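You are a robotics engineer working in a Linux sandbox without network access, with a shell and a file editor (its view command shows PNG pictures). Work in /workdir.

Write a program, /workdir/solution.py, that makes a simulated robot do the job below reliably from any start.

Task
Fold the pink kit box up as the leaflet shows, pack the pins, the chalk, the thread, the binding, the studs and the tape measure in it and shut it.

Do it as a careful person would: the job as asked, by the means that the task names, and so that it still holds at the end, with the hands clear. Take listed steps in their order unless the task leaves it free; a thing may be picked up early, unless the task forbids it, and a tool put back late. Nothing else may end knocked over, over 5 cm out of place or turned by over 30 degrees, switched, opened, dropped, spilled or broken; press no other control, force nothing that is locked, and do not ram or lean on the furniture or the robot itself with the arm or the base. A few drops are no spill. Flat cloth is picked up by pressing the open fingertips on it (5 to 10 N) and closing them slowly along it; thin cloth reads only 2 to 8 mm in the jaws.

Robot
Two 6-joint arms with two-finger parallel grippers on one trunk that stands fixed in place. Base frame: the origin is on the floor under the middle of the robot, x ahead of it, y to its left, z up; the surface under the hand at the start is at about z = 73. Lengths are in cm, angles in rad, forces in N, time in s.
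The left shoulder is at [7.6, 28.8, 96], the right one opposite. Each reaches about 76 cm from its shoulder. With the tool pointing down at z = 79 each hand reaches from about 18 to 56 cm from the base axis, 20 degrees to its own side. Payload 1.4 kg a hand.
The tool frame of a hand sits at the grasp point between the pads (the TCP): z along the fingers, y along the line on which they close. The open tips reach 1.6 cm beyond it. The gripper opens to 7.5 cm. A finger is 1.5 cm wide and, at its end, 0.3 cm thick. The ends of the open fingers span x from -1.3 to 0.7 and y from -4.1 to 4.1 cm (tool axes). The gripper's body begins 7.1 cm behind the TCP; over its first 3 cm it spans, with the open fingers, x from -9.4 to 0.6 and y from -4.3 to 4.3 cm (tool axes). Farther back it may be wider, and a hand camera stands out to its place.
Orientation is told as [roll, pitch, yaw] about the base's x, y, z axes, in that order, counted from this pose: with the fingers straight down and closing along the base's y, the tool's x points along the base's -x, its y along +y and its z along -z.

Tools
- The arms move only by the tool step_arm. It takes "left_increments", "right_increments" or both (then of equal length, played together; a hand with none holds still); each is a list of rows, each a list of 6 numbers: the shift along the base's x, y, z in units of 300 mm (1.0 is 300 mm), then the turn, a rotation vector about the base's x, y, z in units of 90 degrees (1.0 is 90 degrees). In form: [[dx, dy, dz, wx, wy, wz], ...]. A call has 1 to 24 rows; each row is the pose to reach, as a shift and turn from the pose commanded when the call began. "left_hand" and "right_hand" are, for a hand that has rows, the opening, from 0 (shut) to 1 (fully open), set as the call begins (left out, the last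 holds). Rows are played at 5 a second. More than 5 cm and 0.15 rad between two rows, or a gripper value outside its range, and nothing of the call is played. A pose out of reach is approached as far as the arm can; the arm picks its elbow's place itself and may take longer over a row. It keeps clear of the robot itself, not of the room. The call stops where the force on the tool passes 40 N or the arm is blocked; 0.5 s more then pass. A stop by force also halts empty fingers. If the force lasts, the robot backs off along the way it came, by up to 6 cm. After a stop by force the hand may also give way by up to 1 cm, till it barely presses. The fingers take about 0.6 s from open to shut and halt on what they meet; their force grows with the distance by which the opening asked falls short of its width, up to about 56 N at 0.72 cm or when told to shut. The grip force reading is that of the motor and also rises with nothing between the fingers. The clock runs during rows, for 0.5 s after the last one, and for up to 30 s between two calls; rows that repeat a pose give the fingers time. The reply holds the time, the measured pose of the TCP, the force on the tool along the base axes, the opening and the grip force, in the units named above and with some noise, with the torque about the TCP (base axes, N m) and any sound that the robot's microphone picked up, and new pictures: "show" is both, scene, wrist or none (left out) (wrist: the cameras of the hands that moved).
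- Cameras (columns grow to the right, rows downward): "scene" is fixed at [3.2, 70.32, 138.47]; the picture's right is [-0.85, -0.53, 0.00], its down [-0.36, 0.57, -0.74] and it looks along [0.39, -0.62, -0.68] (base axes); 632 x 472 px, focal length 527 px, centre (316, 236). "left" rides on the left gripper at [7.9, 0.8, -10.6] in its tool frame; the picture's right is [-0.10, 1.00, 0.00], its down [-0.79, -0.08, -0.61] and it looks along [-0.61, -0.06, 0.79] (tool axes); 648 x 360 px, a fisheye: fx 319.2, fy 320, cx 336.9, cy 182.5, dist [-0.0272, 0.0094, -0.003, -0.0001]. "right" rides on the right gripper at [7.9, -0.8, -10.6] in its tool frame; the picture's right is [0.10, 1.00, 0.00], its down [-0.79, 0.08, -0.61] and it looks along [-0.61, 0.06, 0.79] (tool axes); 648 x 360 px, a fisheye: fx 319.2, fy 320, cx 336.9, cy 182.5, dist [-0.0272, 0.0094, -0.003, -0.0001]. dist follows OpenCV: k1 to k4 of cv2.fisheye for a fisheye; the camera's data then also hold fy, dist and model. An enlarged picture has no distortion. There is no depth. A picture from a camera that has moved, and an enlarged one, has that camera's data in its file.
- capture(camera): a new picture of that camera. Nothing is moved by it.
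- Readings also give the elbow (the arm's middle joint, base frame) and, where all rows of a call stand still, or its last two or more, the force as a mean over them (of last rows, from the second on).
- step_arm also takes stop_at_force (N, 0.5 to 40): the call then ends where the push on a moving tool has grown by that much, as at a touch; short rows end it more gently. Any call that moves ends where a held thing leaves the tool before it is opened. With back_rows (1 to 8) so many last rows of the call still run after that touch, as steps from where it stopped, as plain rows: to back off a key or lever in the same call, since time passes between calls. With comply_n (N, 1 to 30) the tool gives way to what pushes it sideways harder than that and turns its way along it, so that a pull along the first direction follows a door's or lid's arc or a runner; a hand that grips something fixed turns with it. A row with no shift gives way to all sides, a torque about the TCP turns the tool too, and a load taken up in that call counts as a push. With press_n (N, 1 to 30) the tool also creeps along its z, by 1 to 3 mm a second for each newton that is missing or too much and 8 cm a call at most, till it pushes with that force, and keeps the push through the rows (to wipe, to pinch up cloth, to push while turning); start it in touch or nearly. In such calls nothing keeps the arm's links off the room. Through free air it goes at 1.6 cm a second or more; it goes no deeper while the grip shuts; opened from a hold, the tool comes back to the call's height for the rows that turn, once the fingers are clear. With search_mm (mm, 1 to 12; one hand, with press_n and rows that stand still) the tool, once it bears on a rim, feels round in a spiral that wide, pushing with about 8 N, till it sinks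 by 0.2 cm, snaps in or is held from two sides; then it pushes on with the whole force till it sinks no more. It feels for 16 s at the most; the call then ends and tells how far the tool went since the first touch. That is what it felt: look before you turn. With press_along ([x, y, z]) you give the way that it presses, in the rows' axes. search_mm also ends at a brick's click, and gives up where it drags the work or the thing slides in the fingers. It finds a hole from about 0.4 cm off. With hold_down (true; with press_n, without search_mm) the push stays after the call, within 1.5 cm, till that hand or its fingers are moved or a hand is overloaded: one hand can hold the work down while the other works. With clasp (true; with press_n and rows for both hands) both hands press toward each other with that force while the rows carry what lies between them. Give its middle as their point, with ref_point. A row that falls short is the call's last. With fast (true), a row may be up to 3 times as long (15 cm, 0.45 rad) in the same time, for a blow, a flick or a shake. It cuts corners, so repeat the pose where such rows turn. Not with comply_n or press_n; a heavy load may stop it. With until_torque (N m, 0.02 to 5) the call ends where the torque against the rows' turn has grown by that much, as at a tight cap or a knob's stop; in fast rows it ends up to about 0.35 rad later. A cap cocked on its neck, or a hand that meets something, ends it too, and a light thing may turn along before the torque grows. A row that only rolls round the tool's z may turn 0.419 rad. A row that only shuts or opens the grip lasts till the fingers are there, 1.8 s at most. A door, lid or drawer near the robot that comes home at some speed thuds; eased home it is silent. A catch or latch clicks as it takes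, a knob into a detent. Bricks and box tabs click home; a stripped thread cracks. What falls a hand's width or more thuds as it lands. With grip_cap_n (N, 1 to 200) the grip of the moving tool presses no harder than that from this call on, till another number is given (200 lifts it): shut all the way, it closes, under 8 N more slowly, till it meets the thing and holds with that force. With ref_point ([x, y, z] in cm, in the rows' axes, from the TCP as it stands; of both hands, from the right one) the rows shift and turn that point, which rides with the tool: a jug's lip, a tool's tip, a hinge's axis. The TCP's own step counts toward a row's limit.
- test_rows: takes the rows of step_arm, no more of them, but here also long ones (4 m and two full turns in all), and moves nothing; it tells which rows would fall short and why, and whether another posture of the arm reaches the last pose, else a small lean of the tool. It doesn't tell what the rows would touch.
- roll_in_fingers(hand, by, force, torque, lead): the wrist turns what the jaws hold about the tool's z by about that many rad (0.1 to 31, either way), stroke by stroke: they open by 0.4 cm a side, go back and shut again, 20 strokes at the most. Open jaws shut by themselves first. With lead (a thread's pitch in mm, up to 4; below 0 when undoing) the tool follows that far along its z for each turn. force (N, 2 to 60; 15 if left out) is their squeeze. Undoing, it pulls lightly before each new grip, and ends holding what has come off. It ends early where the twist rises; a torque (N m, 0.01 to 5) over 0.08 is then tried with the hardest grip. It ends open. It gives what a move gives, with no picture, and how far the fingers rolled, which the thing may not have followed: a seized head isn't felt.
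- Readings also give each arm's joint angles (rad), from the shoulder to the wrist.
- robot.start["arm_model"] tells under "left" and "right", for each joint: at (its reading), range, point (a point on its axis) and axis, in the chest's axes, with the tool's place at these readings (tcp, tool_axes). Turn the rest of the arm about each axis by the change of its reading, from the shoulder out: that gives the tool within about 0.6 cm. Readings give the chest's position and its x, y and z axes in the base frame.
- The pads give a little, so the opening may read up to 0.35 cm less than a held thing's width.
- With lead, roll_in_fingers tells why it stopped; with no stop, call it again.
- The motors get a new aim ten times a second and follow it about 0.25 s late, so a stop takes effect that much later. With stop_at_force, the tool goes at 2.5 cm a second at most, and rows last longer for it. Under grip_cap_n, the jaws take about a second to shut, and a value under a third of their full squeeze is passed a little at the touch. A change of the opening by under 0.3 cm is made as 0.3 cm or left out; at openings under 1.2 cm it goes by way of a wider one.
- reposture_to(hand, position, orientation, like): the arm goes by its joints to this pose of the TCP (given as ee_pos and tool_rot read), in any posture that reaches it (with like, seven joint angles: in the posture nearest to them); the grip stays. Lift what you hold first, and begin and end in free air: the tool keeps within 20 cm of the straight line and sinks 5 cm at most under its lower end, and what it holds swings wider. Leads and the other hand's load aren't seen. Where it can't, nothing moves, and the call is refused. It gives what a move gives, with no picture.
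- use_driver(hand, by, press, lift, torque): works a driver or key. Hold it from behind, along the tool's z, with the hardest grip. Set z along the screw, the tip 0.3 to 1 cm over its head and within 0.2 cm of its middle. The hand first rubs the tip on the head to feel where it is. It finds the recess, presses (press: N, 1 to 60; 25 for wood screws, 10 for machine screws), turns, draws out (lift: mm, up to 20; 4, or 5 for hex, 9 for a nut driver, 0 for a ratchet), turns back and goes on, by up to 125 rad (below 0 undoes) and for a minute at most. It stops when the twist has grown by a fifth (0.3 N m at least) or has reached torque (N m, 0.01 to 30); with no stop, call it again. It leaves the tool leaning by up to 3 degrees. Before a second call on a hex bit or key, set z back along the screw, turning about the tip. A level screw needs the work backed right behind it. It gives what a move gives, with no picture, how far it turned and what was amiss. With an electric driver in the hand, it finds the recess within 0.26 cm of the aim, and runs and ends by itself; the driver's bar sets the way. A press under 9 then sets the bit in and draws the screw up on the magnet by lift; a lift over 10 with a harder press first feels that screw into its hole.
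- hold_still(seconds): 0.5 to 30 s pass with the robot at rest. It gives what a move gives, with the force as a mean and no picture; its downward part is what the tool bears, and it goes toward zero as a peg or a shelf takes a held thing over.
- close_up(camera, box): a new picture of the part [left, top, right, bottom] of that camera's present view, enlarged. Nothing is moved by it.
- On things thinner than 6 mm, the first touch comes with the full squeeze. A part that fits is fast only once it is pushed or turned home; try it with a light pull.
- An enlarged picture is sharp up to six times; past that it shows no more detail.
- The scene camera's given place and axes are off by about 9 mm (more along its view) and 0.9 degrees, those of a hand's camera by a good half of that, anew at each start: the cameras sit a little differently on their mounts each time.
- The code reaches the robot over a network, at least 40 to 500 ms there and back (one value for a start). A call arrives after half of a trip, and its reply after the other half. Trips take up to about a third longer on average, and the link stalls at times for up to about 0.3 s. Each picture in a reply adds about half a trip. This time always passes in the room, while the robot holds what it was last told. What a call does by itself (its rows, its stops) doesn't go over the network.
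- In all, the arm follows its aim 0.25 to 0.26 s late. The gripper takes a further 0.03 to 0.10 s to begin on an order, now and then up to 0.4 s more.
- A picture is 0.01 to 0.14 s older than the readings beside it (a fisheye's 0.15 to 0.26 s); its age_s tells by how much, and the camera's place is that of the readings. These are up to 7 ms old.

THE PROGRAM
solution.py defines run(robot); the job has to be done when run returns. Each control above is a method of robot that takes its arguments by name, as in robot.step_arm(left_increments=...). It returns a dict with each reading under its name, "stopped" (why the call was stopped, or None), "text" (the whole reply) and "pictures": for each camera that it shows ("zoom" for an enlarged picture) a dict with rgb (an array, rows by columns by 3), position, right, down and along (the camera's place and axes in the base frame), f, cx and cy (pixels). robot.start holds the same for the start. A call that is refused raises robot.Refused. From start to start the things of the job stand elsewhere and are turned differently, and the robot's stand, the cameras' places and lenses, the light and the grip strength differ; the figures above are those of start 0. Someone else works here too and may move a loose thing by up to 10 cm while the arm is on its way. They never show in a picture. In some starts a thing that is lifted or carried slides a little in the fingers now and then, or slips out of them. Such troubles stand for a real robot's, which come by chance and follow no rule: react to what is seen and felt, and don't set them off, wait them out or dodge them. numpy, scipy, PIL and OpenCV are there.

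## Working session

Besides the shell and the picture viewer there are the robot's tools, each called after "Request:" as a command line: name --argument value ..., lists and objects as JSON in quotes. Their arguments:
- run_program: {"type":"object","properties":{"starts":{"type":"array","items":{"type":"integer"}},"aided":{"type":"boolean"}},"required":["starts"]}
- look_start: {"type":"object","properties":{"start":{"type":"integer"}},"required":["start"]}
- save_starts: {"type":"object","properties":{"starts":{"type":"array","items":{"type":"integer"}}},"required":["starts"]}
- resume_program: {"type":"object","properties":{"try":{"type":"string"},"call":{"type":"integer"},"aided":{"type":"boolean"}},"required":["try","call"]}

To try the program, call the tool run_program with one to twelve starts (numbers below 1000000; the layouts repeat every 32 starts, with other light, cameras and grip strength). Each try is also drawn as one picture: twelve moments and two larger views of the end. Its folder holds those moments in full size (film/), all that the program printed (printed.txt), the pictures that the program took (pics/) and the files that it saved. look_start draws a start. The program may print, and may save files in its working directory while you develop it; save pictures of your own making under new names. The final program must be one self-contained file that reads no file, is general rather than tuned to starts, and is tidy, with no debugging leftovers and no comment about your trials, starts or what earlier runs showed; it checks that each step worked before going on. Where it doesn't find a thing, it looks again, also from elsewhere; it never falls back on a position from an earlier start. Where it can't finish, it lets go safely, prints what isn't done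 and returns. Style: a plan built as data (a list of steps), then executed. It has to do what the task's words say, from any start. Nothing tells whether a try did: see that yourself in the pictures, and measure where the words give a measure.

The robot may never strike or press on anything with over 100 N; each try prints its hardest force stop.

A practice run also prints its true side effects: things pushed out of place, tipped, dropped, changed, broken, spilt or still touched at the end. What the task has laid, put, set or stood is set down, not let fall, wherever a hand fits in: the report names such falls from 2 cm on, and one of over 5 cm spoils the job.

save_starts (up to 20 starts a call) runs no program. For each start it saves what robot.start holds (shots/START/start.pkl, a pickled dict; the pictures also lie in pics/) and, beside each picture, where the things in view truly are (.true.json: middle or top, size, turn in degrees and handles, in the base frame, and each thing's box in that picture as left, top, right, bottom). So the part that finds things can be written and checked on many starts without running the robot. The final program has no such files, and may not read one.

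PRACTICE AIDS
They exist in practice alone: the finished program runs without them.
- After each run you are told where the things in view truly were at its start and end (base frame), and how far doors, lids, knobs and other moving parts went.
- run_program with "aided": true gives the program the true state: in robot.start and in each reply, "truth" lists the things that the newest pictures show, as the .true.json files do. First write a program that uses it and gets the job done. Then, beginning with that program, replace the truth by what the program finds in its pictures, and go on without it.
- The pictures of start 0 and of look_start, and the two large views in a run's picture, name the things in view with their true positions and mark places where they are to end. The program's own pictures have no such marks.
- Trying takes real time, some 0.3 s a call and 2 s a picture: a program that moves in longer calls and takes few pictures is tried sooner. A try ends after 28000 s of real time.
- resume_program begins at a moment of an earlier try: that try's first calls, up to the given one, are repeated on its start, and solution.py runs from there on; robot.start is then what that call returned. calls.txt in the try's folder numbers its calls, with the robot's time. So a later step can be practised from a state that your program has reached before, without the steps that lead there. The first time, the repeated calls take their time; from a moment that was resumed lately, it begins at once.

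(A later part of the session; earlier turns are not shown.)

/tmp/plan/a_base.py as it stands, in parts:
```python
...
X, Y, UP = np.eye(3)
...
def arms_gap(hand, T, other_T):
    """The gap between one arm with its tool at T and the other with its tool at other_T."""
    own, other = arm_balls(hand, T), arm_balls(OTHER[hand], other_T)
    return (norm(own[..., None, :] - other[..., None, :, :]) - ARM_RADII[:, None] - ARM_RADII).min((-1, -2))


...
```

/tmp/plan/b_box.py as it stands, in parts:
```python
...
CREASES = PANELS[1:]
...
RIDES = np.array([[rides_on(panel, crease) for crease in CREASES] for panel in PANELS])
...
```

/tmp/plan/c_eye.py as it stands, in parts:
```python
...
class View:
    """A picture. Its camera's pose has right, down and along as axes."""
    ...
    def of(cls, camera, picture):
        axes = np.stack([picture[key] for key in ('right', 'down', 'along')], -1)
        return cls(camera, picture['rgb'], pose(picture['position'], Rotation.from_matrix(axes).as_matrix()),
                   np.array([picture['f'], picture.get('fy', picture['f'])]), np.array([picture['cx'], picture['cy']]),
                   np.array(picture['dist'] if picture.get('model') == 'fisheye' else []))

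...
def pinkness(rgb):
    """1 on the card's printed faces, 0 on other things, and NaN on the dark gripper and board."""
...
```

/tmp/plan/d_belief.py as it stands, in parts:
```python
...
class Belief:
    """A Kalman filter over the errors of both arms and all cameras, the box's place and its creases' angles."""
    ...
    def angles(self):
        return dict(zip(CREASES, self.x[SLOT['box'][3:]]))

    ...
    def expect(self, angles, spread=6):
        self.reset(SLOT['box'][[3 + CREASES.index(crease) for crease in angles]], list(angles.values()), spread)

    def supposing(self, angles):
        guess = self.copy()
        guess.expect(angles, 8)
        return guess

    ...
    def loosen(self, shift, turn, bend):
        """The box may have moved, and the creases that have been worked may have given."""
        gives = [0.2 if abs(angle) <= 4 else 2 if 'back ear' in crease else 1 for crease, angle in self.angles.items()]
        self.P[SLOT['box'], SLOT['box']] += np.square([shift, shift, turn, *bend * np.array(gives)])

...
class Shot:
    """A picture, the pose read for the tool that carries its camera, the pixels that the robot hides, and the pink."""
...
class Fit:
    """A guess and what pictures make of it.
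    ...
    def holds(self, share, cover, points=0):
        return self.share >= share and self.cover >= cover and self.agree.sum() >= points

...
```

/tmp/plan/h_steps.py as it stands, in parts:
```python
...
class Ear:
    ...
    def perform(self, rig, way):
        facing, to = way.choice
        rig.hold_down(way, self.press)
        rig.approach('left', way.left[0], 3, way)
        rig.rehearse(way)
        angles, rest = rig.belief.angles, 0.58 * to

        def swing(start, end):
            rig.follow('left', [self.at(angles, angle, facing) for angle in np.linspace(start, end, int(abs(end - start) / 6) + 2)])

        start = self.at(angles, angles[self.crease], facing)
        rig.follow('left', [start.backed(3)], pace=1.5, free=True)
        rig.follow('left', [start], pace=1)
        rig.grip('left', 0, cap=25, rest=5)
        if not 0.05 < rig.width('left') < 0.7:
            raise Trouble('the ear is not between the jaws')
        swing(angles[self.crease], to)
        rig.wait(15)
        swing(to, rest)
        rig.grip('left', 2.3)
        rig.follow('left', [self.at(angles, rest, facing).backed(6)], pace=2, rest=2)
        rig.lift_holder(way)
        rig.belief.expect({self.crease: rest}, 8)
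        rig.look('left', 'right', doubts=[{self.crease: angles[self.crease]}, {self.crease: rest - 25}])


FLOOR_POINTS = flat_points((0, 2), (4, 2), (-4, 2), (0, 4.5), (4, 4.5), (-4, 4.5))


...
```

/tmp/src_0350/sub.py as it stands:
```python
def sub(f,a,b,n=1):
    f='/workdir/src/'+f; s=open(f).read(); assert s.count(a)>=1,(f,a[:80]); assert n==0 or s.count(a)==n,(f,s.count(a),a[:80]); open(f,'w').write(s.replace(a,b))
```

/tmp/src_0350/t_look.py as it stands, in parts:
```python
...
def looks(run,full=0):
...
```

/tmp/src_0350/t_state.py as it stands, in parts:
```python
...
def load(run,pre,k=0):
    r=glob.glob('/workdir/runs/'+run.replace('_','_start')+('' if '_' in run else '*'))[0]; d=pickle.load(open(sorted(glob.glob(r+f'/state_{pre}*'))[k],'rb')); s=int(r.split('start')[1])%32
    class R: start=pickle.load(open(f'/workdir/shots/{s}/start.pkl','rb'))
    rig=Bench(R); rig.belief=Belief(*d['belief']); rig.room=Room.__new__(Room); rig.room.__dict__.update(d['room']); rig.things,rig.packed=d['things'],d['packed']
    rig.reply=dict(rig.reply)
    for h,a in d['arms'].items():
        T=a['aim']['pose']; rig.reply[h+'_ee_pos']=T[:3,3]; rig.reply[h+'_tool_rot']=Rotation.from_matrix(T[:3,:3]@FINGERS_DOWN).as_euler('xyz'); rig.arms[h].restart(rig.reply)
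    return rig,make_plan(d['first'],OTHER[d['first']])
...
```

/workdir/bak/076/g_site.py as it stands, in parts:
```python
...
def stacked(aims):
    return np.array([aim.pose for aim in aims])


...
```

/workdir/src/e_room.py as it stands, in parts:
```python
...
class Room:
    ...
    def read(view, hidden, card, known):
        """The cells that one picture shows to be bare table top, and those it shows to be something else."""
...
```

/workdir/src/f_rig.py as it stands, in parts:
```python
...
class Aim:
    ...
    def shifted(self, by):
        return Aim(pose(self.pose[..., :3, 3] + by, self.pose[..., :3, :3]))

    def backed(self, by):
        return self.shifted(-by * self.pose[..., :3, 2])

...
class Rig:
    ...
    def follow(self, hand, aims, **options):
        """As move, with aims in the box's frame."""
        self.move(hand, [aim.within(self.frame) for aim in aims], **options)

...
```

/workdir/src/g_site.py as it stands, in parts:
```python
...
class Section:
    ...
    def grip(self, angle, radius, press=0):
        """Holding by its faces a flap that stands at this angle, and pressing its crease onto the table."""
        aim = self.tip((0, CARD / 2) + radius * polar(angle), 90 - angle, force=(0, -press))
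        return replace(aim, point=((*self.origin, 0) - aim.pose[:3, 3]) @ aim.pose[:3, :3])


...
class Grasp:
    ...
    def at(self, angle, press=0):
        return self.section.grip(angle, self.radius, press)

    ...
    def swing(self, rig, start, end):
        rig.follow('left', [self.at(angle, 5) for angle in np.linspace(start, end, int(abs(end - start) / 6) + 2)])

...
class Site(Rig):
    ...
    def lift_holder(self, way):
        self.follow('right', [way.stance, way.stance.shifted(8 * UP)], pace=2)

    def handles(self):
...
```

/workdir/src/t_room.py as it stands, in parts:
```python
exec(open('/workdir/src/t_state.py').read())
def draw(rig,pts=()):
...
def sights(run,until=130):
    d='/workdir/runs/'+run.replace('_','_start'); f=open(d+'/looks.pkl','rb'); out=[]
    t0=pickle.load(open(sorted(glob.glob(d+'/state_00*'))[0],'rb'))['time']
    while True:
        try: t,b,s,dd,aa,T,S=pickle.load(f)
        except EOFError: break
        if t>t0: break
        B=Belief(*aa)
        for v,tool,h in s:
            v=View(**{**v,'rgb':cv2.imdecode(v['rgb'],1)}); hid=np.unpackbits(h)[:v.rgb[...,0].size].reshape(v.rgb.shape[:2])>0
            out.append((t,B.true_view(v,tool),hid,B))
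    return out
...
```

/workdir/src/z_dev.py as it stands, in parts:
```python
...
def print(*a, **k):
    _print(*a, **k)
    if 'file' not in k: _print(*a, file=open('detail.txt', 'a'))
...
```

```bash
cd /workdir; cat src/d_belief.py
```

```text
# ---------------------------------------------------------------- the estimate

def finger_outline():
    """Points, directions and outward sides along the open fingers' edges, as the hand's camera sees them."""
    outer = np.array([(0.6, 0.27, 1.6), (0.6, 0.5, 0.6), (0.6, 0.6, -0.7), (0.6, 1.28, -2.4), (0.6, 2.17, -4.4)])
    inner = np.array([(-0.64, 0.07, 1.6), (-1.34, 0.02, 0.55), (-2.3, 0.06, -0.5), (-3.35, 0.15, -1.65), (-4.6, 0.25, -2.9)])
    rows = [np.array([a + (b - a) * t + Y * JAWS / 2, unit(b - a), Y * side]) * (1, s, 1)
            for s in (1, -1) for line, side in ((outer, 1), (inner, -1))
            for a, b in zip(line, line[1:]) for t in (0.2, 0.5, 0.8)]
    return np.moveaxis(rows, 1, 0)


def state_layout():
    """Where each unknown lies in the state, and how uncertain it is at first."""
    spreads = {'scene': [0.8] * 3 + [0.015] * 3, 'box': [0.0] * (3 + len(CREASES))}
    for hand in HANDS:
        offsets, sags, base = [0.035] * 6, [0.001, 0.002, 0.005, 0.005], [0.4] * 3 + [0.012] * 2
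        spreads[hand] = offsets + sags + base + [0.006] * 3 + [0.003] * 6
        spreads[hand, 'mount'] = [0.5] * 3 + [0.008] * 3
    ends = np.cumsum([len(s) for s in spreads.values()])
    return {key: np.arange(end - len(s), end) for (key, s), end in zip(spreads.items(), ends)}, np.concatenate(list(spreads.values()))


SLOT, FIRST_SPREAD = state_layout()
FIRST_GUESS = np.zeros(len(FIRST_SPREAD))
FIRST_GUESS[[SLOT[hand][6:10] for hand in HANDS]] = 0.001, 0.001, 0.011, 0.011
FINGER_OUTLINE = finger_outline()


def arm_errors(hand, T, about):
    """The twist (rows) about a point that each unknown of an arm (columns) gives to its tool.

    The unknowns: joint offsets, sag under the arm's weight, the base's shift and tilt, link lengths, joint play.
    """
    tool, points, axes = chain(hand, joints(hand, T))
    turns = np.concatenate([np.cross(axes, about - points), axes], -1)
    links = np.diff(points[1:5], axis=0)
    masses = np.r_[points[1:4] + links / 2, points[4] + np.outer((2, 8), tool[:3, 2])]
    loads = np.triu(dot(axes[1:5, None], np.cross(masses - points[1:5, None], -UP))) @ LINK_MASS * 0.0981
    tilts = np.c_[np.cross([X, Y], about - points[0]), [X, Y]]
    return np.r_[turns, turns[1:5] * loads[:, None], np.eye(3, 6), tilts, links @ np.eye(3, 6), turns].T


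@dataclass
class Belief:
    """A Kalman filter over the errors of both arms and all cameras, the box's place and its creases' angles."""
    x: np.ndarray = field(default_factory=FIRST_GUESS.copy)
    P: np.ndarray = field(default_factory=lambda: np.diag(FIRST_SPREAD ** 2))

    def copy(self):
        return Belief(self.x.copy(), self.P.copy())

    @property
    def spot(self):
        return self.x[SLOT['box'][:3]]

    @property
    def angles(self):
        return dict(zip(CREASES, self.x[SLOT['box'][3:]]))

    def frames(self):
        return lying(self.spot) @ fold(self.angles)

    def reset(self, slots, values, spreads):
        self.x[slots] = values
        self.P[slots], self.P[:, slots] = 0, 0
        self.P[slots, slots] = np.square(spreads)

    def expect(self, angles, spread=6):
        self.reset(SLOT['box'][[3 + CREASES.index(crease) for crease in angles]], list(angles.values()), spread)

    def supposing(self, angles):
        guess = self.copy()
        guess.expect(angles, 8)
        return guess

    def expect_spot(self, spot, shift=1.0, turn=3.0):
        self.reset(SLOT['box'][:3], spot, (shift, shift, turn))

    def loosen(self, shift, turn, bend):
        """The box may have moved, and the creases that have been worked may have given."""
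        gives = [0.2 if abs(angle) <= 4 else 2 if 'back ear' in crease else 1 for crease, angle in self.angles.items()]
        self.P[SLOT['box'], SLOT['box']] += np.square([shift, shift, turn, *bend * np.array(gives)])

    def arm_moved(self, hand, travel):
        """The play in the joints changes as they travel."""
        slots, kept = SLOT[hand][-6:], np.exp(-travel / 0.6)
        self.x[slots] *= kept
        self.P[slots] *= kept
        self.P[:, slots] *= kept
        self.P[slots, slots] += (1 - kept ** 2) * FIRST_SPREAD[slots] ** 2

    def true_tool(self, hand, read):
        return twisted(read, arm_errors(hand, read, read[:3, 3]) @ self.x[SLOT[hand]])

    def read_tool(self, hand, true):
        """What the arm reads when its tool truly is at this pose."""
        read = true
        for _ in range(2):
            read = twisted(true, -arm_errors(hand, read, read[:3, 3]) @ self.x[SLOT[hand]])
        return read

    def camera_errors(self, view, tool):
        """The twist of a camera about its own place, as a linear map of the state."""
        errors = np.zeros((6, len(self.x)))
        if view.camera == 'scene':
            errors[:, SLOT['scene']] = np.eye(6)
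        else:
            errors[:, SLOT[view.camera]] = arm_errors(view.camera, tool, view.origin)
            errors[:, SLOT[view.camera, 'mount']] = np.kron(np.eye(2), tool[:3, :3])
        return errors

    def true_view(self, view, tool):
        return replace(view, at=twisted(view.at, self.camera_errors(view, tool) @ self.x))

    def absorb(self, image, predict, mapping, noise, widest=40):
        """Fit the state to edges in an image, from coarse to fine; return which of them agree, and which are in view.

        predict() gives the edges' pixels, normals and slopes by the quantities that mapping draws from the state.
        """
        start, gain = self.x.copy(), self.P @ mapping.T
        prior = mapping @ gain
        for shrink in (1, 0.6, 0.35, 0.2, 0.1, 0, 0):
            pixels, normals, slopes, blur = predict()
            reach = np.maximum(3, shrink * np.minimum(3.5 * np.sqrt(dot(slopes @ prior, slopes)), widest))
            offsets, found, in_view = find_falls(image, pixels, normals, reach)
            wanted, misses, scale = offsets + slopes @ (mapping @ (self.x - start)), offsets, np.hypot(blur, reach / 3)
            for _ in range(4):
                weights = found / (1 + (misses / scale) ** 2) / (noise * scale) ** 2
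                information = slopes.T * weights @ slopes
                blend = np.linalg.inv(np.eye(len(prior)) + information @ prior)
                pull = blend @ (slopes.T * weights @ wanted)
                misses = wanted - slopes @ (prior @ pull)
            self.x = start + gain @ pull
        self.P = self.P - gain @ blend @ information @ gain.T
        self.P = (self.P + self.P.T) / 2
        return found & in_view & (abs(misses) < 1.5 * scale), in_view

    def see_fingers(self, view, tool):
        """Learn from the open fingers how a hand's camera sits on its mount."""
        slots, seat = SLOT[view.camera, 'mount'], np.linalg.inv(tool) @ view.at
        points = FINGER_OUTLINE[0]

        def predict():
            mounted = replace(view, at=twisted(seat, self.x[slots]))
            pixels, normals = mounted.normals(*FINGER_OUTLINE)
            slopes = mounted.slopes(points, normals)
            return pixels, normals, -np.c_[slopes, np.cross(points - mounted.origin, slopes)], 0

        darkness = np.clip((135 - cv2.GaussianBlur(view.rgb.max(-1).astype(np.float32), (0, 0), 0.7)) / 65, 0, 1)
        self.absorb(darkness, predict, np.eye(len(self.x))[slots], 0.6)

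    def see_box(self, view, tool, image):
        """Learn from the card's edges where the box is, how it is folded, and where the camera truly is.

        Return for each panel how many points of its edges agree with the picture, and how many are in view.
        """
        errors, panels = self.camera_errors(view, tool), []
        hinges = np.array([(*BLANK[name].hinge, 0) for name in CREASES])
        axes = np.cross([(*BLANK[name].outward, 0) for name in CREASES], UP)

        def predict():
            true, frames = replace(view, at=twisted(view.at, errors @ self.x)), self.frames()
            chosen, points, pixels, normals = card_edges(true, frames)
            panels[:], slopes = RIM_PANEL[chosen], true.slopes(points, normals)
            pivots = dot(frames[:, :3, :3], np.r_[[0 * UP], hinges][:, None]) + frames[:, :3, 3]
            turns = dot(frames[:, :3, :3], np.r_[[UP], axes][:, None])
            swings = np.radians(dot(np.cross(turns, points[:, None] - pivots), slopes[:, None]))
            swings[:, 1:] *= RIDES[RIM_PANEL[chosen]]
            by_camera = -np.c_[slopes, np.cross(points - true.origin, slopes)]
            return pixels, normals, np.c_[by_camera, slopes[:, :2], swings], 0.04 * norm(slopes)

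        verdicts = self.absorb(image, predict, np.r_[errors, np.eye(len(self.x))[SLOT['box']]], 2.0)
        return np.array([np.bincount(np.array(panels, int), verdict, len(PANELS)) for verdict in verdicts])



@dataclass(frozen=True)
class Shot:
    """A picture, the pose read for the tool that carries its camera, the pixels that the robot hides, and the pink."""
    view: View
    tool: np.ndarray
    hidden: np.ndarray
    pink: np.ndarray

    @cached_property
    def patches(self):
        """The connected patches of pink, numbered from 1."""
        return ndimage.label(self.pink > 0.5)[0]

    @cached_property
    def wood(self):
        red, blue, _ = log_colour(self.view.rgb)
        return (self.pink < 0.5) & (red > 0.05) & (blue < -0.15) & (blue > -0.7)

    def overlap(self, belief):
        """The area where the believed card is pink; and that where it is bare table, or the pink goes on beyond it."""
        true = belief.true_view(self.view, self.tool)
        drawn = true.silhouette(belief.frames())
        touched = np.bincount(self.patches[drawn], minlength=self.patches.max() + 1) > 20
        pink = touched[self.patches] & (self.patches > 0)
        pixel = (norm(true.origin - (*belief.spot[:2], TABLE)) / true.focal[0]) ** 2
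        return pixel * np.array([(drawn & pink).sum(), np.where(drawn, self.wood, pink).sum()])


@dataclass(frozen=True)
class Fit:
    """A guess and what pictures make of it.

    For each panel: how many edge points agree with them and how many show; and the areas that do and do not match.
    """
    guess: Belief
    belief: Belief
    agree: np.ndarray
    shown: np.ndarray
    matched: float
    unmatched: float

    @classmethod
    def of(cls, guess, shots):
        belief = guess.copy()
        edges = sum(belief.see_box(shot.view, shot.tool, shot.pink) for shot in shots)
        return cls(guess, belief, *edges, *sum(shot.overlap(belief) for shot in shots))

    @classmethod
    def best(cls, guesses, shots):
        """The best fit among guesses, of which the first is the likeliest."""
        first, *others = (cls.of(guess, shots) for guess in guesses)
        return max([first] + [fit for fit in others if fit.score > first.score + 3], key=lambda fit: fit.score)

    @property
    def score(self):
        return 1.6 * self.agree.sum() - 0.6 * self.shown.sum() + 0.3 * (self.matched - self.unmatched)

    @property
    def cover(self):
        return self.matched / max(self.matched + self.unmatched, 30)

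    @property
    def share(self):
        return self.agree.sum() / max(self.shown.sum(), 40)

    def holds(self, share, cover, points=0):
        return self.share >= share and self.cover >= cover and self.agree.sum() >= points

    def mended(self, shots, worked):
        """Where the edges of what turns on a worked crease do not agree, try out the angles at which it may have come to rest."""
        fit = self
        for crease, rides in zip(CREASES, RIDES.T):
            if crease in worked and fit.shown[rides].sum() > max(10, 2 * fit.agree[rides].sum()):
                most = max(worked[crease], fit.guess.angles[crease]) + 12
                other = Fit.best([fit.guess.supposing({crease: angle}) for angle in np.arange(most, -5, -14)], shots)
                agreeing = other.agree[rides].sum() > max(8, 0.65 * other.shown[rides].sum())
                if agreeing and other.belief.angles[crease] < most + 8 and other.score > fit.score + 8 and other.holds(0.6, 0.88):
                    fit = other
        return fit
```

```bash
cd /workdir; cat src/t_state.py | head -20; cat > /tmp/m1.py <<'EOF'
exec(open('/workdir/src/t_state.py').read())
d=glob.glob('/workdir/runs/'+sys.argv[1].replace('_','_start'))[0]; f=open(d+'/looks.pkl','rb'); L=[]
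while True:
    try: L.append(pickle.load(f))
    except EOFError: break
crease=sys.argv[2]
for a in sys.argv[3:]:
    t,b,s,dd,aa,T,S=min(L,key=lambda l:abs(l[0]-float(a))); B=Belief(*b); shots=[]
    for v,tool,h in s:
        v=View(**{**v,'rgb':cv2.imdecode(v['rgb'],1)}); hid=np.unpackbits(h)[:v.rgb.shape[0]*v.rgb.shape[1]].reshape(v.rgb.shape[:2])>0
        shots.append(Shot(v,tool,hid,np.where(hid,np.nan,pinkness(v.rgb))))
    B.loosen(.15,.4,1.5); fit=Fit.of(B,shots); rides=RIDES.T[CREASES.index(crease)]
    print(t,'now',fit.agree[rides].sum(),fit.shown[rides].sum(),round(fit.score),round(fit.cover,2),round(fit.share,2),fit.belief.angles[crease].round())
    for ang in np.arange(100,-5,-14):
        o=Fit.of(B.supposing({crease:ang}),shots); print('  ',ang,o.agree[rides].sum(),o.shown[rides].sum(),round(o.score),round(o.cover,2),round(o.share,2),o.belief.angles[crease].round())
EOF
python3 /tmp/m1.py 110_121 "left back ear" 920 1021; ./lk 110_121 920
```

```text
# load(run, prefix) -> offline rig at a saved state
import pickle,time,sys,glob
exec(''.join(open(f).read() for f in sorted(glob.glob('/workdir/src/[a-k]_*.py'))))
np.set_printoptions(precision=2,suppress=True,linewidth=200)
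def load(run,pre,k=0):
    r=glob.glob('/workdir/runs/'+run.replace('_','_start')+('' if '_' in run else '*'))[0]; d=pickle.load(open(sorted(glob.glob(r+f'/state_{pre}*'))[k],'rb')); s=int(r.split('start')[1])%32
    class R: start=pickle.load(open(f'/workdir/shots/{s}/start.pkl','rb'))
    rig=Bench(R); rig.belief=Belief(*d['belief']); rig.room=Room.__new__(Room); rig.room.__dict__.update(d['room']); rig.things,rig.packed=d['things'],d['packed']
    rig.reply=dict(rig.reply)
    for h,a in d['arms'].items():
        T=a['aim']['pose']; rig.reply[h+'_ee_pos']=T[:3,3]; rig.reply[h+'_tool_rot']=Rotation.from_matrix(T[:3,:3]@FINGERS_DOWN).as_euler('xyz'); rig.arms[h].restart(rig.reply)
    return rig,make_plan(d['first'],OTHER[d['first']])
def explain(rig,way,frame=None):
    frame=rig.frame if frame is None else frame
    for h in HANDS:
        for a in getattr(way,h):
            a=a.within(frame); e=rig.belief.x[SLOT[h]]; q=joints(h,a.pose)-e[:6]; c=a.command(h)-e[:6]; rm=lambda q:np.minimum(q-LIMITS[0],LIMITS[1]-q)
            print(h,a.pose[:3,3].round(0),'room',rm(q).min().round(2),'j',rm(q).argmin()+1,'cmd',rm(c).min().round(2),'j',rm(c).argmin()+1,'trunk',trunk_gap(h,a.pose).round(1),'room',rig.room_gap(balls(h,a.pose),BALLS[:,3]).round(1),'lean',norm(chain(h,c+e[:6])[0][:3,3]-a.pose[:3,3]).round(1))
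    if len(way.hold): print('stance',rig.find_stance(way,rig.belief.angles,frame)[0])
920.4 now 2.0 49.0 2016 0.98 0.89 -7.0
   100 37.0 86.0 2080 0.99 0.89 89.0
   86 60.0 98.0 2120 0.99 0.9 87.0
   72 63.0 101.0 2116 0.99 0.9 87.0
   58 1.0 52.0 2025 0.99 0.89 58.0
   44 2.0 43.0 2029 0.99 0.9 41.0
   30 3.0 35.0 2023 0.99 0.9 26.0
   16 4.0 34.0 1998 0.99 0.9 23.0
   2 3.0 47.0 2003 0.98 0.89 2.0
1021.0 now 3.0 52.0 2001 0.98 0.89 -3.0
   100 44.0 89.0 2087 0.99 0.89 89.0
   86 62.0 98.0 2117 0.99 0.9 87.0
   72 63.0 99.0 2112 0.99 0.9 87.0
   58 1.0 57.0 2015 0.99 0.88 60.0
   44 1.0 47.0 2013 0.99 0.89 44.0
   30 3.0 35.0 2015 0.99 0.89 26.0
   16 4.0 35.0 2020 0.99 0.9 24.0
   2 3.0 46.0 1994 0.98 0.89 3.0
```

View /tmp/a.png

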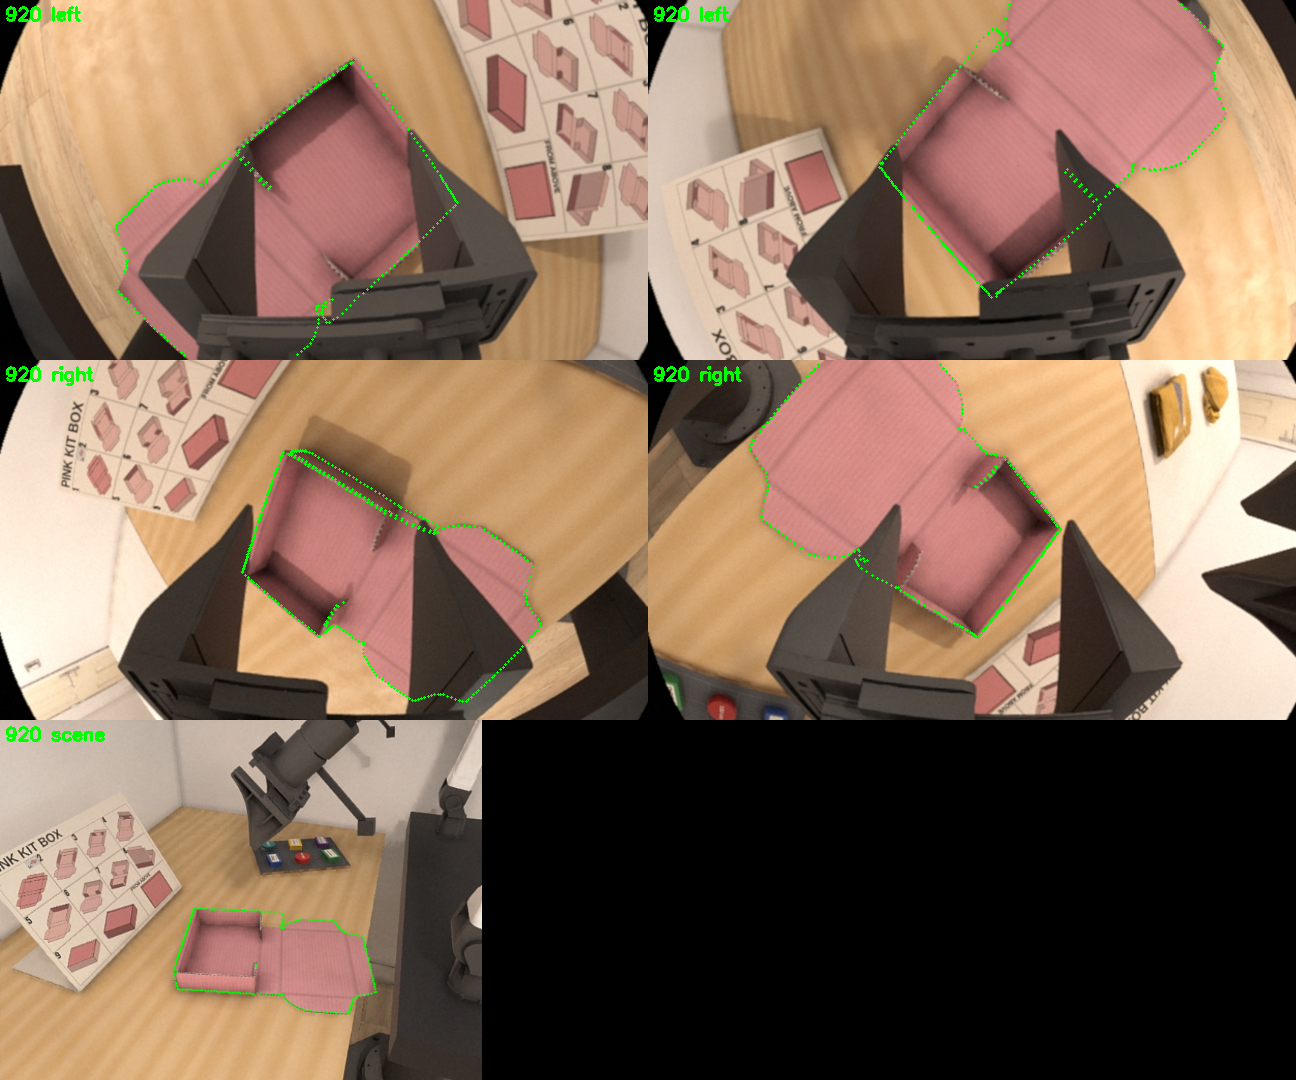

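```bash
cd /workdir; for r in 110_123 104_108 104_111; do echo == $r; ./det $r | grep -B4 -A3 "meet the other" | cut -c1-200 | head -14; done; sed -n 1,128p src/h_steps.py
```

```text
== 110_123
994 see ls 0.97 (52,15,47) e[0.4 0.1 0. ] ls=89/90
996 == 10 turning in the right back ear (1, 148) 1.8
1009 see r 0.98 (52,15,47) e[0.5 0.2 -0.1]
1020 see l 0.91 (51,15,47) e[0.4 0.1 -0.1]
1057 STOP None ['right hand out of reach, approached as far as the arm can: row 8 (row 8: the arm would meet the other arm; short by 1.5 cm and 0.0 rad)']
While turning in the right back ear: the arm fell short
1058 STOP None ['left hand out of reach, approached as far as the arm can: row 1 (row 1: the arm would meet the other arm; short by 0.7 cm and 0.017 rad)']
1127 see llrrs 0.91 MENDED (51,15,47) e[0.4 0.2 -0. ] rs=90/89? rbe=87/86
1134 == 11 lifting the left wing ([-10.2, 20.7], -1, 0) 1.2
1138 see l 0.84 (51,15,47) e[0.3 0.2 -0.1]
== 104_108
948 see ls 0.97 (49,17,47) e[0. 0.1 -0.1]
950 == 10 turning in the right back ear (1, 148) 2.0
963 see r 0.98 (49,17,47) e[-0. 0.1 -0.2]
974 see l 0.90 (49,17,47) e[-0.1 -0. -0.5]
1012 STOP None ['right hand out of reach, approached as far as the arm can: row 9 (row 9: the arm would meet the other arm; short by 1.4 cm and 0.0 rad)']
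While turning in the right back ear: the arm fell short
1084 see llrrs 0.91 !l8/18 !rbe23/51 (49,17,47) e[-0.2 0.1 0. ] rs=92/91 rbe=-1/85
1092 == 10 turning in the right back ear (1, 148) 2.0
--
1194 see llrrs 0.91 !rbe23/48 (49,17,47) e[-0.1 -0. -0. ] rbe=-3/85
1202 == 10 turning in the right back ear (1, 148) 2.0
1211 see r 0.92 MENDED (49,17,47) e[-0.1 -0. -0.1] rbe=87/85
1223 see l 0.94 (49,17,47) e[-0.1 -0.1 -0.2]
1260 STOP None ['right hand out of reach, approached as far as the arm can: row 9 (row 9: the arm would meet the other arm; short by 0.4 cm and 0.0 rad)']
== 104_111
831 see ls 0.98 (51,8,42) e[0.5 -0.1 -0.9]
833 == 10 turning in the right back ear (1, 148) 1.7
846 see r 1.00 (51,8,42) e[0.5 -0. -0.9]
857 see l 0.92 (51,8,42) e[0.5 -0.1 -1. ]
895 STOP None ['right hand out of reach, approached as far as the arm can: row 7 (row 7: the arm would meet the other arm; short by 1.7 cm and 0.0 rad)']
While turning in the right back ear: the arm fell short
896 STOP None ['left hand out of reach, approached as far as the arm can: row 1 (row 1: the arm would meet the other arm; short by 0.7 cm and 0.017 rad)']
963 see llrrs 0.94 MENDED (52,9,42) e[0.4 0. -0.7] rbe=87/86
970 == 11 lifting the left wing ([-10.2, 22.0], -1, 0) 1.5
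975 see l 0.97 (51,9,42) e[0.3 0. -0.8]


# ---------------------------------------------------------------- folding the tray

def sections(crease, pitches):
    """The sections at which a flap may be worked, each with its drawback."""
    for pitch, share, facing in product(pitches, (0, 0.34, -0.34), (1, -1)):
        if share >= 0 or not pitch:
            yield Section.across(crease, facing, pitch, share * BLANK[crease].breadth), abs(pitch) / 100 + abs(share) / 6


def flat_points(*places):
    return [(x, y, CARD) for x, y in places]


@dataclass(frozen=True)
class Prise:
    """Lift a flap off the table: one fingertip presses inside its crease, the other pushes its edge, and the hand rolls."""
    crease: str
    inside: float
    roll: float = 42
    tries = 12
    PRESS = 20
    GAP = 1.42

    def __str__(self):
        return f'lifting the {self.crease}'

    @property
    def outcome(self):
        return {self.crease: 24}

    def done(self, rig):
        return rise(rig.belief.angles, self.crease) >= np.degrees(np.arcsin(self.GAP / BLANK[self.crease].length))

    def span(self, angle, roll=0):
        """The opening that reaches from the inner fingertip to the edge of the flap."""
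        return self.inside * polar(roll)[0] + polar(angle - roll) @ (BLANK[self.crease].length, CARD / 2)

    def rolled(self, section, rest, roll, press):
        angle = roll + np.degrees(np.arcsin(polar(rest)[1] + self.inside * polar(roll)[1] / BLANK[self.crease].length))
        return section.tip((-self.inside, CARD), -roll, -self.span(angle, roll) / 2, (-0.15 * press, -press))

    def leaving(self, section):
        return section.tip((-self.inside - 1, 2), -self.roll, -3.4)

    @staticmethod
    def viewing(section):
        return section.tip((0, 6), -25)

    def ways(self, rig, angles):
        ways = []
        for section, drawback in sections(self.crease, (0,)):
            aims = [self.rolled(section, 0, roll, self.PRESS) for roll in (0, self.roll)]
            if body_gap(stacked(aims), angles, 6.4).min() > 0.3:
                aims = [aims[0].backed(7), *aims, self.leaving(section), self.viewing(section)]
                ways.append(Way(section, aims, drawback=drawback, card=fold(angles)))
        return ways

    def perform(self, rig, way):
        section, rest = way.choice, max(0, rise(rig.belief.angles, self.crease))
        span = self.span(rest)
        width = min(JAWS, span + 1.3)
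        landing = span - self.inside + 0.8 - width

        def level(u, v, width, press=0, pull=0):
            return section.tip((u, v), 2.5, -width / 2, (-pull, -press), -0.1 * width * (pull > 0))

        rig.approach('left', level(landing, 7, width), width, way)
        rig.follow('left', [level(landing, 1.4, width)], pace=2, free=True)
        rig.follow('left', [level(landing, CARD, width), level(landing, CARD, width, 8)], pace=0.5)
        rig.follow('left', [level(-self.inside, CARD, span, 8)], width=span - 0.05, cap=20, rest=2)
        rig.follow('left', [level(-self.inside, CARD, span, self.PRESS, 3)], pace=0.8, rest=0)
        rig.grip('left', span - 2.5, cap=8)
        rig.follow('left', [self.rolled(section, rest, roll, self.PRESS) for roll in np.linspace(0, self.roll, 8)])
        rig.follow('left', [section.tip((-self.inside, CARD), -self.roll, -3.4, (0, -12))], width=6.8)
        rig.follow('left', [section.tip((-self.inside, CARD), -self.roll, -3.4), self.leaving(section), self.viewing(section)], pace=2, rest=2)
        own = rig.belief.angles[self.crease]
        rig.belief.expect({self.crease: own + 12}, 8)
        rig.look('left', doubts=[{self.crease: own}, {self.crease: own + 26}])


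@dataclass(frozen=True)
class Fold:
    """Take a lifted flap by its faces, and hold it overbent so that it springs back to the wanted angle."""
    crease: str
    to: float
    enough: float
    tries = 5
    KEPT = 0.58

    def __str__(self):
        return f'folding the {self.crease}'

    @property
    def outcome(self):
        return {self.crease: self.KEPT * self.to}

    def done(self, rig):
        return rig.belief.angles[self.crease] >= self.enough - rig.lenience(self)

    def ways(self, rig, angles):
        ways = []
        for section, drawback in sections(self.crease, PITCHES):
            grasp = Grasp(section, BLANK[self.crease].length, angles[self.crease])
            turning = [grasp.at(angle, 5) for angle in (90, (90 + self.to) / 2, self.to)]
            low = body_gap(stacked(turning), angles, CARD, BLANK).min()
            skip = [name for name in PANELS if rides_on(name, self.crease)] + [BLANK[self.crease].parent]
            if low > -0.1 and body_gap(stacked(grasp.aims() + turning), angles, CARD, skip).min() > 0.1:
                ways.append(Way(grasp, grasp.aims() + turning, drawback=drawback, card=fold(angles)))
        return ways

    def perform(self, rig, way):
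        rig.approach('left', way.choice.above(), 3.3, way)
        grasp = replace(way.choice, rest=rig.belief.angles[self.crease])
        rest = self.outcome[self.crease]
        grasp.take(rig)
        grasp.swing(rig, 90 - grasp.tilt, self.to)
        rig.wait(22)
        grasp.swing(rig, self.to, rest + 3)
        grasp.let_go(rig, rest + 3, rest)
        rig.belief.expect(self.outcome)
        rig.belief.expect({name: -7 for name in CREASES if BLANK[name].parent == self.crease}, 3)
        rig.belief.loosen(0.4, 1.5, 0)
        rig.look('left', 'scene', doubts=[{self.crease: grasp.rest}])


@dataclass(frozen=True)
```

```bash
cd /workdir; python3 - <<'EOF'
import sys; sys.path.insert(0,'/workdir/src')
from sub import sub
sub('g_site.py',"""        self.follow('right', [way.stance, way.stance.shifted(8 * UP)], pace=2)
""","""        \"\"\"Lift the right hand off the card, as high as the left arm leaves room for.\"\"\"
        aims = [way.stance.shifted(height * UP) for height in range(3, 9)]
        clear = arms_gap('right', self.frame @ stacked(aims[1:]), self.tool('left')) > 2
        self.follow('right', [way.stance, aims[clear.cumprod().sum()]], pace=2)
""")
sub('h_steps.py',"""        swing(to, rest)
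        rig.grip('left', 2.3)
        rig.follow('left', [self.at(angles, rest, facing).backed(6)], pace=2, rest=2)
        rig.lift_holder(way)
        rig.belief.expect({self.crease: rest}, 8)
""","""        rig.belief.expect({self.crease: rest}, 8)
        swing(to, rest)
        rig.grip('left', 2.3)
        rig.follow('left', [self.at(angles, rest, facing).backed(6)], pace=2, rest=2)
        rig.lift_holder(way)
""")
sub('d_belief.py',"""                agreeing = other.agree[rides].sum() > max(8, 0.65 * other.shown[rides].sum())
                if agreeing and other.belief.angles[crease] < most + 8 and other.score > fit.score + 8 and other.holds(0.6, 0.88):
""","""                lead = other.score - fit.score
                agreeing = other.agree[rides].sum() > max(8, np.interp(lead, (20, 60), (0.65, 0.4)) * other.shown[rides].sum())
                if agreeing and lead > 8 and other.belief.angles[crease] < most + 8 and other.holds(0.6, 0.88):
""")
EOF
sed -n 188,300p src/h_steps.py; for r in 110_123 110_124 110_128 110_117; do echo == $r; ./det $r -t 3 2 | cut -c1-170 | grep -v "meet the" | head -32; done
```

```text
FLOOR_POINTS = flat_points((0, 2), (4, 2), (-4, 2), (0, 4.5), (4, 4.5), (-4, 4.5))


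def roll_of(angles):
    """How far the inner wall is turned in from the front wall."""
    return angles['wall top'] + angles['inner wall']


@dataclass(frozen=True)
class RaiseFront:
    """Take the lifted inner wall and draw the front wall upright by it."""
    tries = 5
    outcome = {'front wall': 49, 'inner wall': 23}

    def __str__(self):
        return 'raising the front wall'

    def done(self, rig):
        return rig.belief.angles['front wall'] >= 42 or roll_of(rig.belief.angles) > 70

    @staticmethod
    def at(grasp, wall, end, force):
        """The front wall and the gripped inner wall at these angles to the table."""
        tip = (-WALL - TOP, CARD / 2) + WALL * polar(wall) + TOP * polar((wall + end) / 2) + grasp.radius * polar(end)
        return grasp.section.tip(tip, 90 - end, force=force * polar(wall + 90))

    def ways(self, rig, angles):
        ways = []
        for section, drawback in sections('inner wall', PITCHES[:5]):
            grasp = Grasp(section, INNER, rise(angles, 'inner wall'))
            aims = grasp.aims() + [self.at(grasp, 45, 75, 5), self.at(grasp, 90, 100, 5)]
            if body_gap(stacked(aims), angles, CARD, ['inner wall']).min() > 0.4:
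                ways.append(Way(grasp, aims, drawback=drawback, hold=FLOOR_POINTS))
        return ways

    def perform(self, rig, way):
        rig.hold_down(way, 18)
        rig.approach('left', way.choice.above(), 3.3, way)
        rig.rehearse(way)
        grasp = replace(way.choice, rest=rise(rig.belief.angles, 'inner wall'))
        grasp.take(rig)
        rising = zip(np.linspace(0, 90, 12), np.linspace(90 - grasp.tilt, 100, 12), [0, 3] + [5] * 10)
        rig.follow('left', [self.at(grasp, *stage) for stage in rising])
        rig.wait(10)
        rig.follow('left', [self.at(grasp, *stage) for stage in np.linspace((90, 100, 5), (52, 72, 0), 6)])
        rig.grip('left', 3)
        rig.follow('left', [self.at(grasp, 52, 72, 0).backed(6)], pace=2, rest=2)
        rig.lift_holder(way)
        before = {crease: rig.belief.angles[crease] for crease in self.outcome}
        rig.belief.expect(self.outcome, 8)
        rig.look('left', 'right', doubts=[before])


@dataclass(frozen=True)
class RollOver:
    """Push the front wall up, roll the inner wall over it between the jaws, and press with the palm till its tabs click."""
    tries = 6
    outcome = {'front wall': 90, 'wall top': 80, 'inner wall': 100, 'left side': 89, 'right side': 89}
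    # The inner fingertip's u and v, the opening, the tilt, and the force along u and v.
    STROKE = ((7.5, 13, 3.9, 0, 0, 0), (7.5, 7.2, 3.9, 0, 0, 0), (4.5, 7.4, 3.9, 0, 0, 0), (2, 8, 3.9, 0, -2, 0), (0, 8, 3.9, 0, -3, 0),
              (-1.2, 7.6, 3.9, 0, -4, -2), (-2.1, 6.5, 3.9, 0, -2, -5), (-2.3, 5, 3.9, 0, 0, -6), (-2.3, 3.8, 3.4, 0, 0, -6))
    # The same for an inner wall that has been rolled in before: the outer finger brings the front wall up.
    GATHER = ((-2.7, 12, 7.2, 0, 0, 0), (-2.7, 6.5, 7.2, 0, 0, 0), (-2.7, 3.1, 7.2, 0, 0, 0), (-4.5, 3.8, 7.2, 5, 0, 0),
              (-4.6, 4.9, 6, 11, -2, 0), (-5.7, 5.5, 6, 15, -3, 0), (-3.8, 5, 4, 15, 0, 0), (-2.6, 3.9, 2.8, 0, 0, -4))
    SQUEEZE = (-1.9, 3, 2.7, 0, 0, -6), (-1.3, 2.2, 1.9, 0, 0, -6), (-0.8, 2, 1, 0, 0, -3)
    # Under each of these forces of the palm the jaws ease and shut, so that the tabs slide over the floor into their slots.
    PRESSES = 26, 28, 30, 30, 33, 33, 35

    def __str__(self):
        return 'locking the inner wall'

    def done(self, rig):
        angles = rig.belief.angles
        return angles['front wall'] > 80 and rise(angles, 'inner wall') > 255

    @staticmethod
    def stroke(section, u, v, width, tilt, *force):
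        return section.tip((u, v), tilt, -width / 2, force)

    @staticmethod
    def palm(section, v, pitch, press=0):
        aim = replace(section, pitch=pitch).tip((-TOP / 2, v), 0, force=(0, -press))
        return replace(aim, point=np.array([-9.4, 0, -6.6]))

    def ways(self, rig, angles):
        stages = (self.GATHER if roll_of(angles) > 99 else self.STROKE) + self.SQUEEZE
        return [Way((section, stages), [self.stroke(section, *stages[k]) for k in (0, 1, 5, -1)] + [self.palm(section, 1.5, 24, 35)],
                    hold=FLOOR_POINTS) for section in (Section.across('front wall', facing, 0, 5) for facing in (1, -1))]

    def perform(self, rig, way):
        (section, stages), clicks = way.choice, rig.clicks
        rig.hold_down(way, 18)
        rig.approach('left', way.left[0], stages[0][2], way)
        rig.rehearse(way)
        rig.follow('left', [way.left[1]], pace=2, free=True)
        for width, run in groupby(stages[2:], lambda stage: stage[2]):
            rig.follow('left', [self.stroke(section, *stage) for stage in run], pace=0.9 if width > 3.5 else 0.4, width=width, cap=200, rest=2)
        rig.grip('left', 0, rest=5)
        rig.grip('left', 1.3)
        rig.follow('left', [self.palm(section, 2.6, 0), self.palm(section, 2.6, 24)])
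        for press, width in product(self.PRESSES, (1.22, 0)):
            if rig.clicks < clicks + 2:
                with suppress(Halted):
                    rig.follow('left', [self.palm(section, 1.5, 24, press)], pace=0.5, width=width, rest=10)
        rig.follow('left', [self.palm(section, 2.5, 24)], pace=2)
        rig.grip('left', 3 if rig.clicks > clicks else JAWS)
        rig.follow('left', [self.palm(section, 9, 24), self.palm(section, 10, 0)], pace=2, rest=2)
        rig.lift_holder(way)
        sprung = [{'front wall': wall, 'wall top': 39, 'inner wall': 73} for wall in (53, 35, 70)]
        rig.belief.expect(self.outcome, 4)
        rig.look('left', 'right', 'scene', doubts=[] if rig.clicks >= clicks + 2 else sprung)
== 110_123
186 see ls 0.91 !bw4/14 (42,21,8) e[0.4 0. -0.1]
188 == 0 lifting the left side ([-10.6, 0.0], 1, 0) 0.8
191 see l 0.92 (42,21,8) e[0.4 0. -0.1]
205 STOP stopped in row 6 (left hand): the force on the tool passed its limit at 40 N  []
While lifting the left side: stopped in row 6 (left hand): the force on the tool passed its limit at 40 N 
268 see llrrs 0.92 (42,21,8) e[0.4 0. -0.2]
270 == 0 lifting the left side ([-10.6, 0.0], 1, 0) 0.9
--
824 == 8 locking the inner wall ([5.0, -8.2], 1, 0) 2.0
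836 see r 0.96 (38,25,172) e[0.5 0.1 0.2]
846 see l 0.99 (38,25,172) e[0.4 0.1 0.3]
880 ['heard: click, click']
888 see lrs 0.96 (38,25,172) e[0.5 0. 0.3] fw=90/89 wt=80/82 iw=100/97 lfe=88/90
--
996 == 10 turning in the right back ear (1, 148) 1.8
1009 see r 0.98 (52,15,47) e[0.5 0.2 -0.1]
1020 see l 0.91 (51,15,47) e[0.4 0.1 -0.1]
While turning in the right back ear: the arm fell short
1127 see llrrs 0.91 MENDED (51,15,47) e[0.4 0.2 -0. ] rs=90/89? rbe=87/86
1134 == 11 lifting the left wing ([-10.2, 20.7], -1, 0) 1.2
--
1432 see l 0.88 (36,-0,5) e[0.6 0.2 0.1] lf=23/9
1434 == 16 folding the lid flap ([0.0, 28.2], 1, 0) 2.0
1439 see l 0.98 (36,-0,5) e[0.5 0.2 0.1] lf=12/9
While folding the lid flap: the flap is not between the jaws
1508 see llrrs 0.90 (36,-1,5) e[0.6 0.3 -0.1] lf=7/9
1510 == 15 lifting the lid flap ([0.0, 28.2], 1, 0) 2.0
== 110_124
276 see l 0.80 (36,30,-99) e[-0.7 0. 0.5] rs=9/9
279 == 2 lifting the right side ([10.6, 0.0], -1, 0) 2.0
282 see l 0.84 !bw6/23 (36,30,-99) e[-0.7 0. 0.4]
290 STOP stopped in row 1 (left hand): the force on the tool passed its limit at 40 N  []
While lifting the right side: stopped in row 1 (left hand): the force on the tool passed its limit at 40 N 
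350 see llrrs 0.93 !bw2/11 (36,30,-98) e[-0.7 -0. 0.6]
354 == 2 lifting the right side ([10.6, 0.0], -1, 0) 2.0
--
806 == 8 locking the inner wall ([5.0, -8.2], 1, 0) 1.7
812 see r 0.92 (39,27,177) e[-0.6 0. 0.5]
823 see l 0.83 (39,27,177) e[-0.7 0.1 0.5]
870 ['heard: click, click']
879 see lrs 0.96 (39,27,177) e[-0.7 0.1 0.6] fw=90/89 wt=80/84 iw=100/96 lfe=88/90
== 110_128
684 == 8 locking the inner wall ([5.0, -8.2], 1, 0) 1.8
688 see r 0.93 (40,24,-174) e[-1. 0.1 1.1]
698 see l 0.97 (40,24,-174) e[-0.9 0.2 1. ]
741 ['heard: click, click']
750 see lrs 0.98 (41,24,-174) e[-0.7 0.1 -0.1] fw=89/90 wt=80/80 iw=100/99
--
1108 see l 0.96 (58,47,119) e[-1.4 0.4 0.9] rw=24/12
1110 == 12 folding the right wing ([10.2, 22.0], 1, -20) 1.6
1116 see l 0.90 (58,47,119) e[-1.3 0.4 0.8] fw=94/90? rw=14/12
While folding the right wing: the flap lies too flat
1150 see lls 0.93 (58,47,119) e[-1.1 0.3 0.7] fw=90/90?
1152 == 11 lifting the right wing ([10.2, 22.0], 1, 0) 2.0
--
1403 see ls 0.96 (59,47,118) e[-1.1 0.3 0.5] lw=93/93 rbe=98/90
1406 slide ('right side', -10) [58.5 46.9 -241.5] [32.5 6.9 -355.5]
1420 see l 0.93 (59,47,118) e[-0.9 0.5 0.4] rbe=98/90
1425 STOP stopped in row 2 (left hand): the force on the tool passed its limit at 40 N  []
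While lifting the lid flap: stopped in row 2 (left hand): the force on the tool passed its limit at 40 N 
1431 STOP stopped in row 2 (left hand): the force on the tool passed its limit at 40 N  []
1461 see lls 0.95 (59,47,118) e[-1.1 0.3 0.3] rbe=91/90
1464 slide ('right side', -20) [58.5 46.9 -241.7] [32.5 6.9 -361.7]
--
1549 see l 0.81 (32,7,-1) e[-0.7 0.3 0.7] lf=26/11
1551 == 16 folding the lid flap ([0.0, 28.2], 1, 0) 2.0
1556 see l 0.97 (32,7,-1) e[-0.8 0.3 0.6] lf=16/11
While folding the lid flap: the flap is not between the jaws
1628 see llrrs 0.90 !f5/11 (32,6,-1) e[-0.5 0.2 1.1] lf=10/13
1630 == 15 lifting the lid flap ([0.0, 28.2], 1, 0) 2.0
--
1985 == 32 shutting the lid ([0, 0], 1, 0) 2.0
1993 see r 0.98 (32,6,-0) e[-0.4 0.2 0.6]
2014 see rs 0.99 (32,6,-0) e[-0.6 0.2 0.5] bw=91/90 l=55/56 lbe=88/90
== 110_117
1222 see l 0.86 (36,-1,4) e[-0.5 -0.2 -0. ] lf=22/8
1224 == 16 folding the lid flap ([0.0, 28.2], 1, 0) 2.0
1229 see l 0.95 (36,-1,4) e[-0.6 -0.1 -0.1] lf=9/8
While folding the lid flap: the flap lies too flat
1291 see llrrs 0.90 (36,-1,4) e[-0.4 -0.1 -0.1] lf=5/8
1293 == 15 lifting the lid flap ([0.0, 28.2], 1, 0) 2.0
--
1721 == 32 shutting the lid ([0, 0], 1, 0) 2.0
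1727 see r 0.98 (36,6,3) e[-0.3 -0.1 0.1]
1748 see rs 0.97 (36,6,3) e[-0.4 -0. 0.1] bw=92/90 l=58/59 lbe=89/90 rbe=88/90
1802 see rls 0.97 (36,7,4) e[-0.4 -0.2 -0. ] l=91/94 lf=86/85
The box is folded, packed and shut.
```

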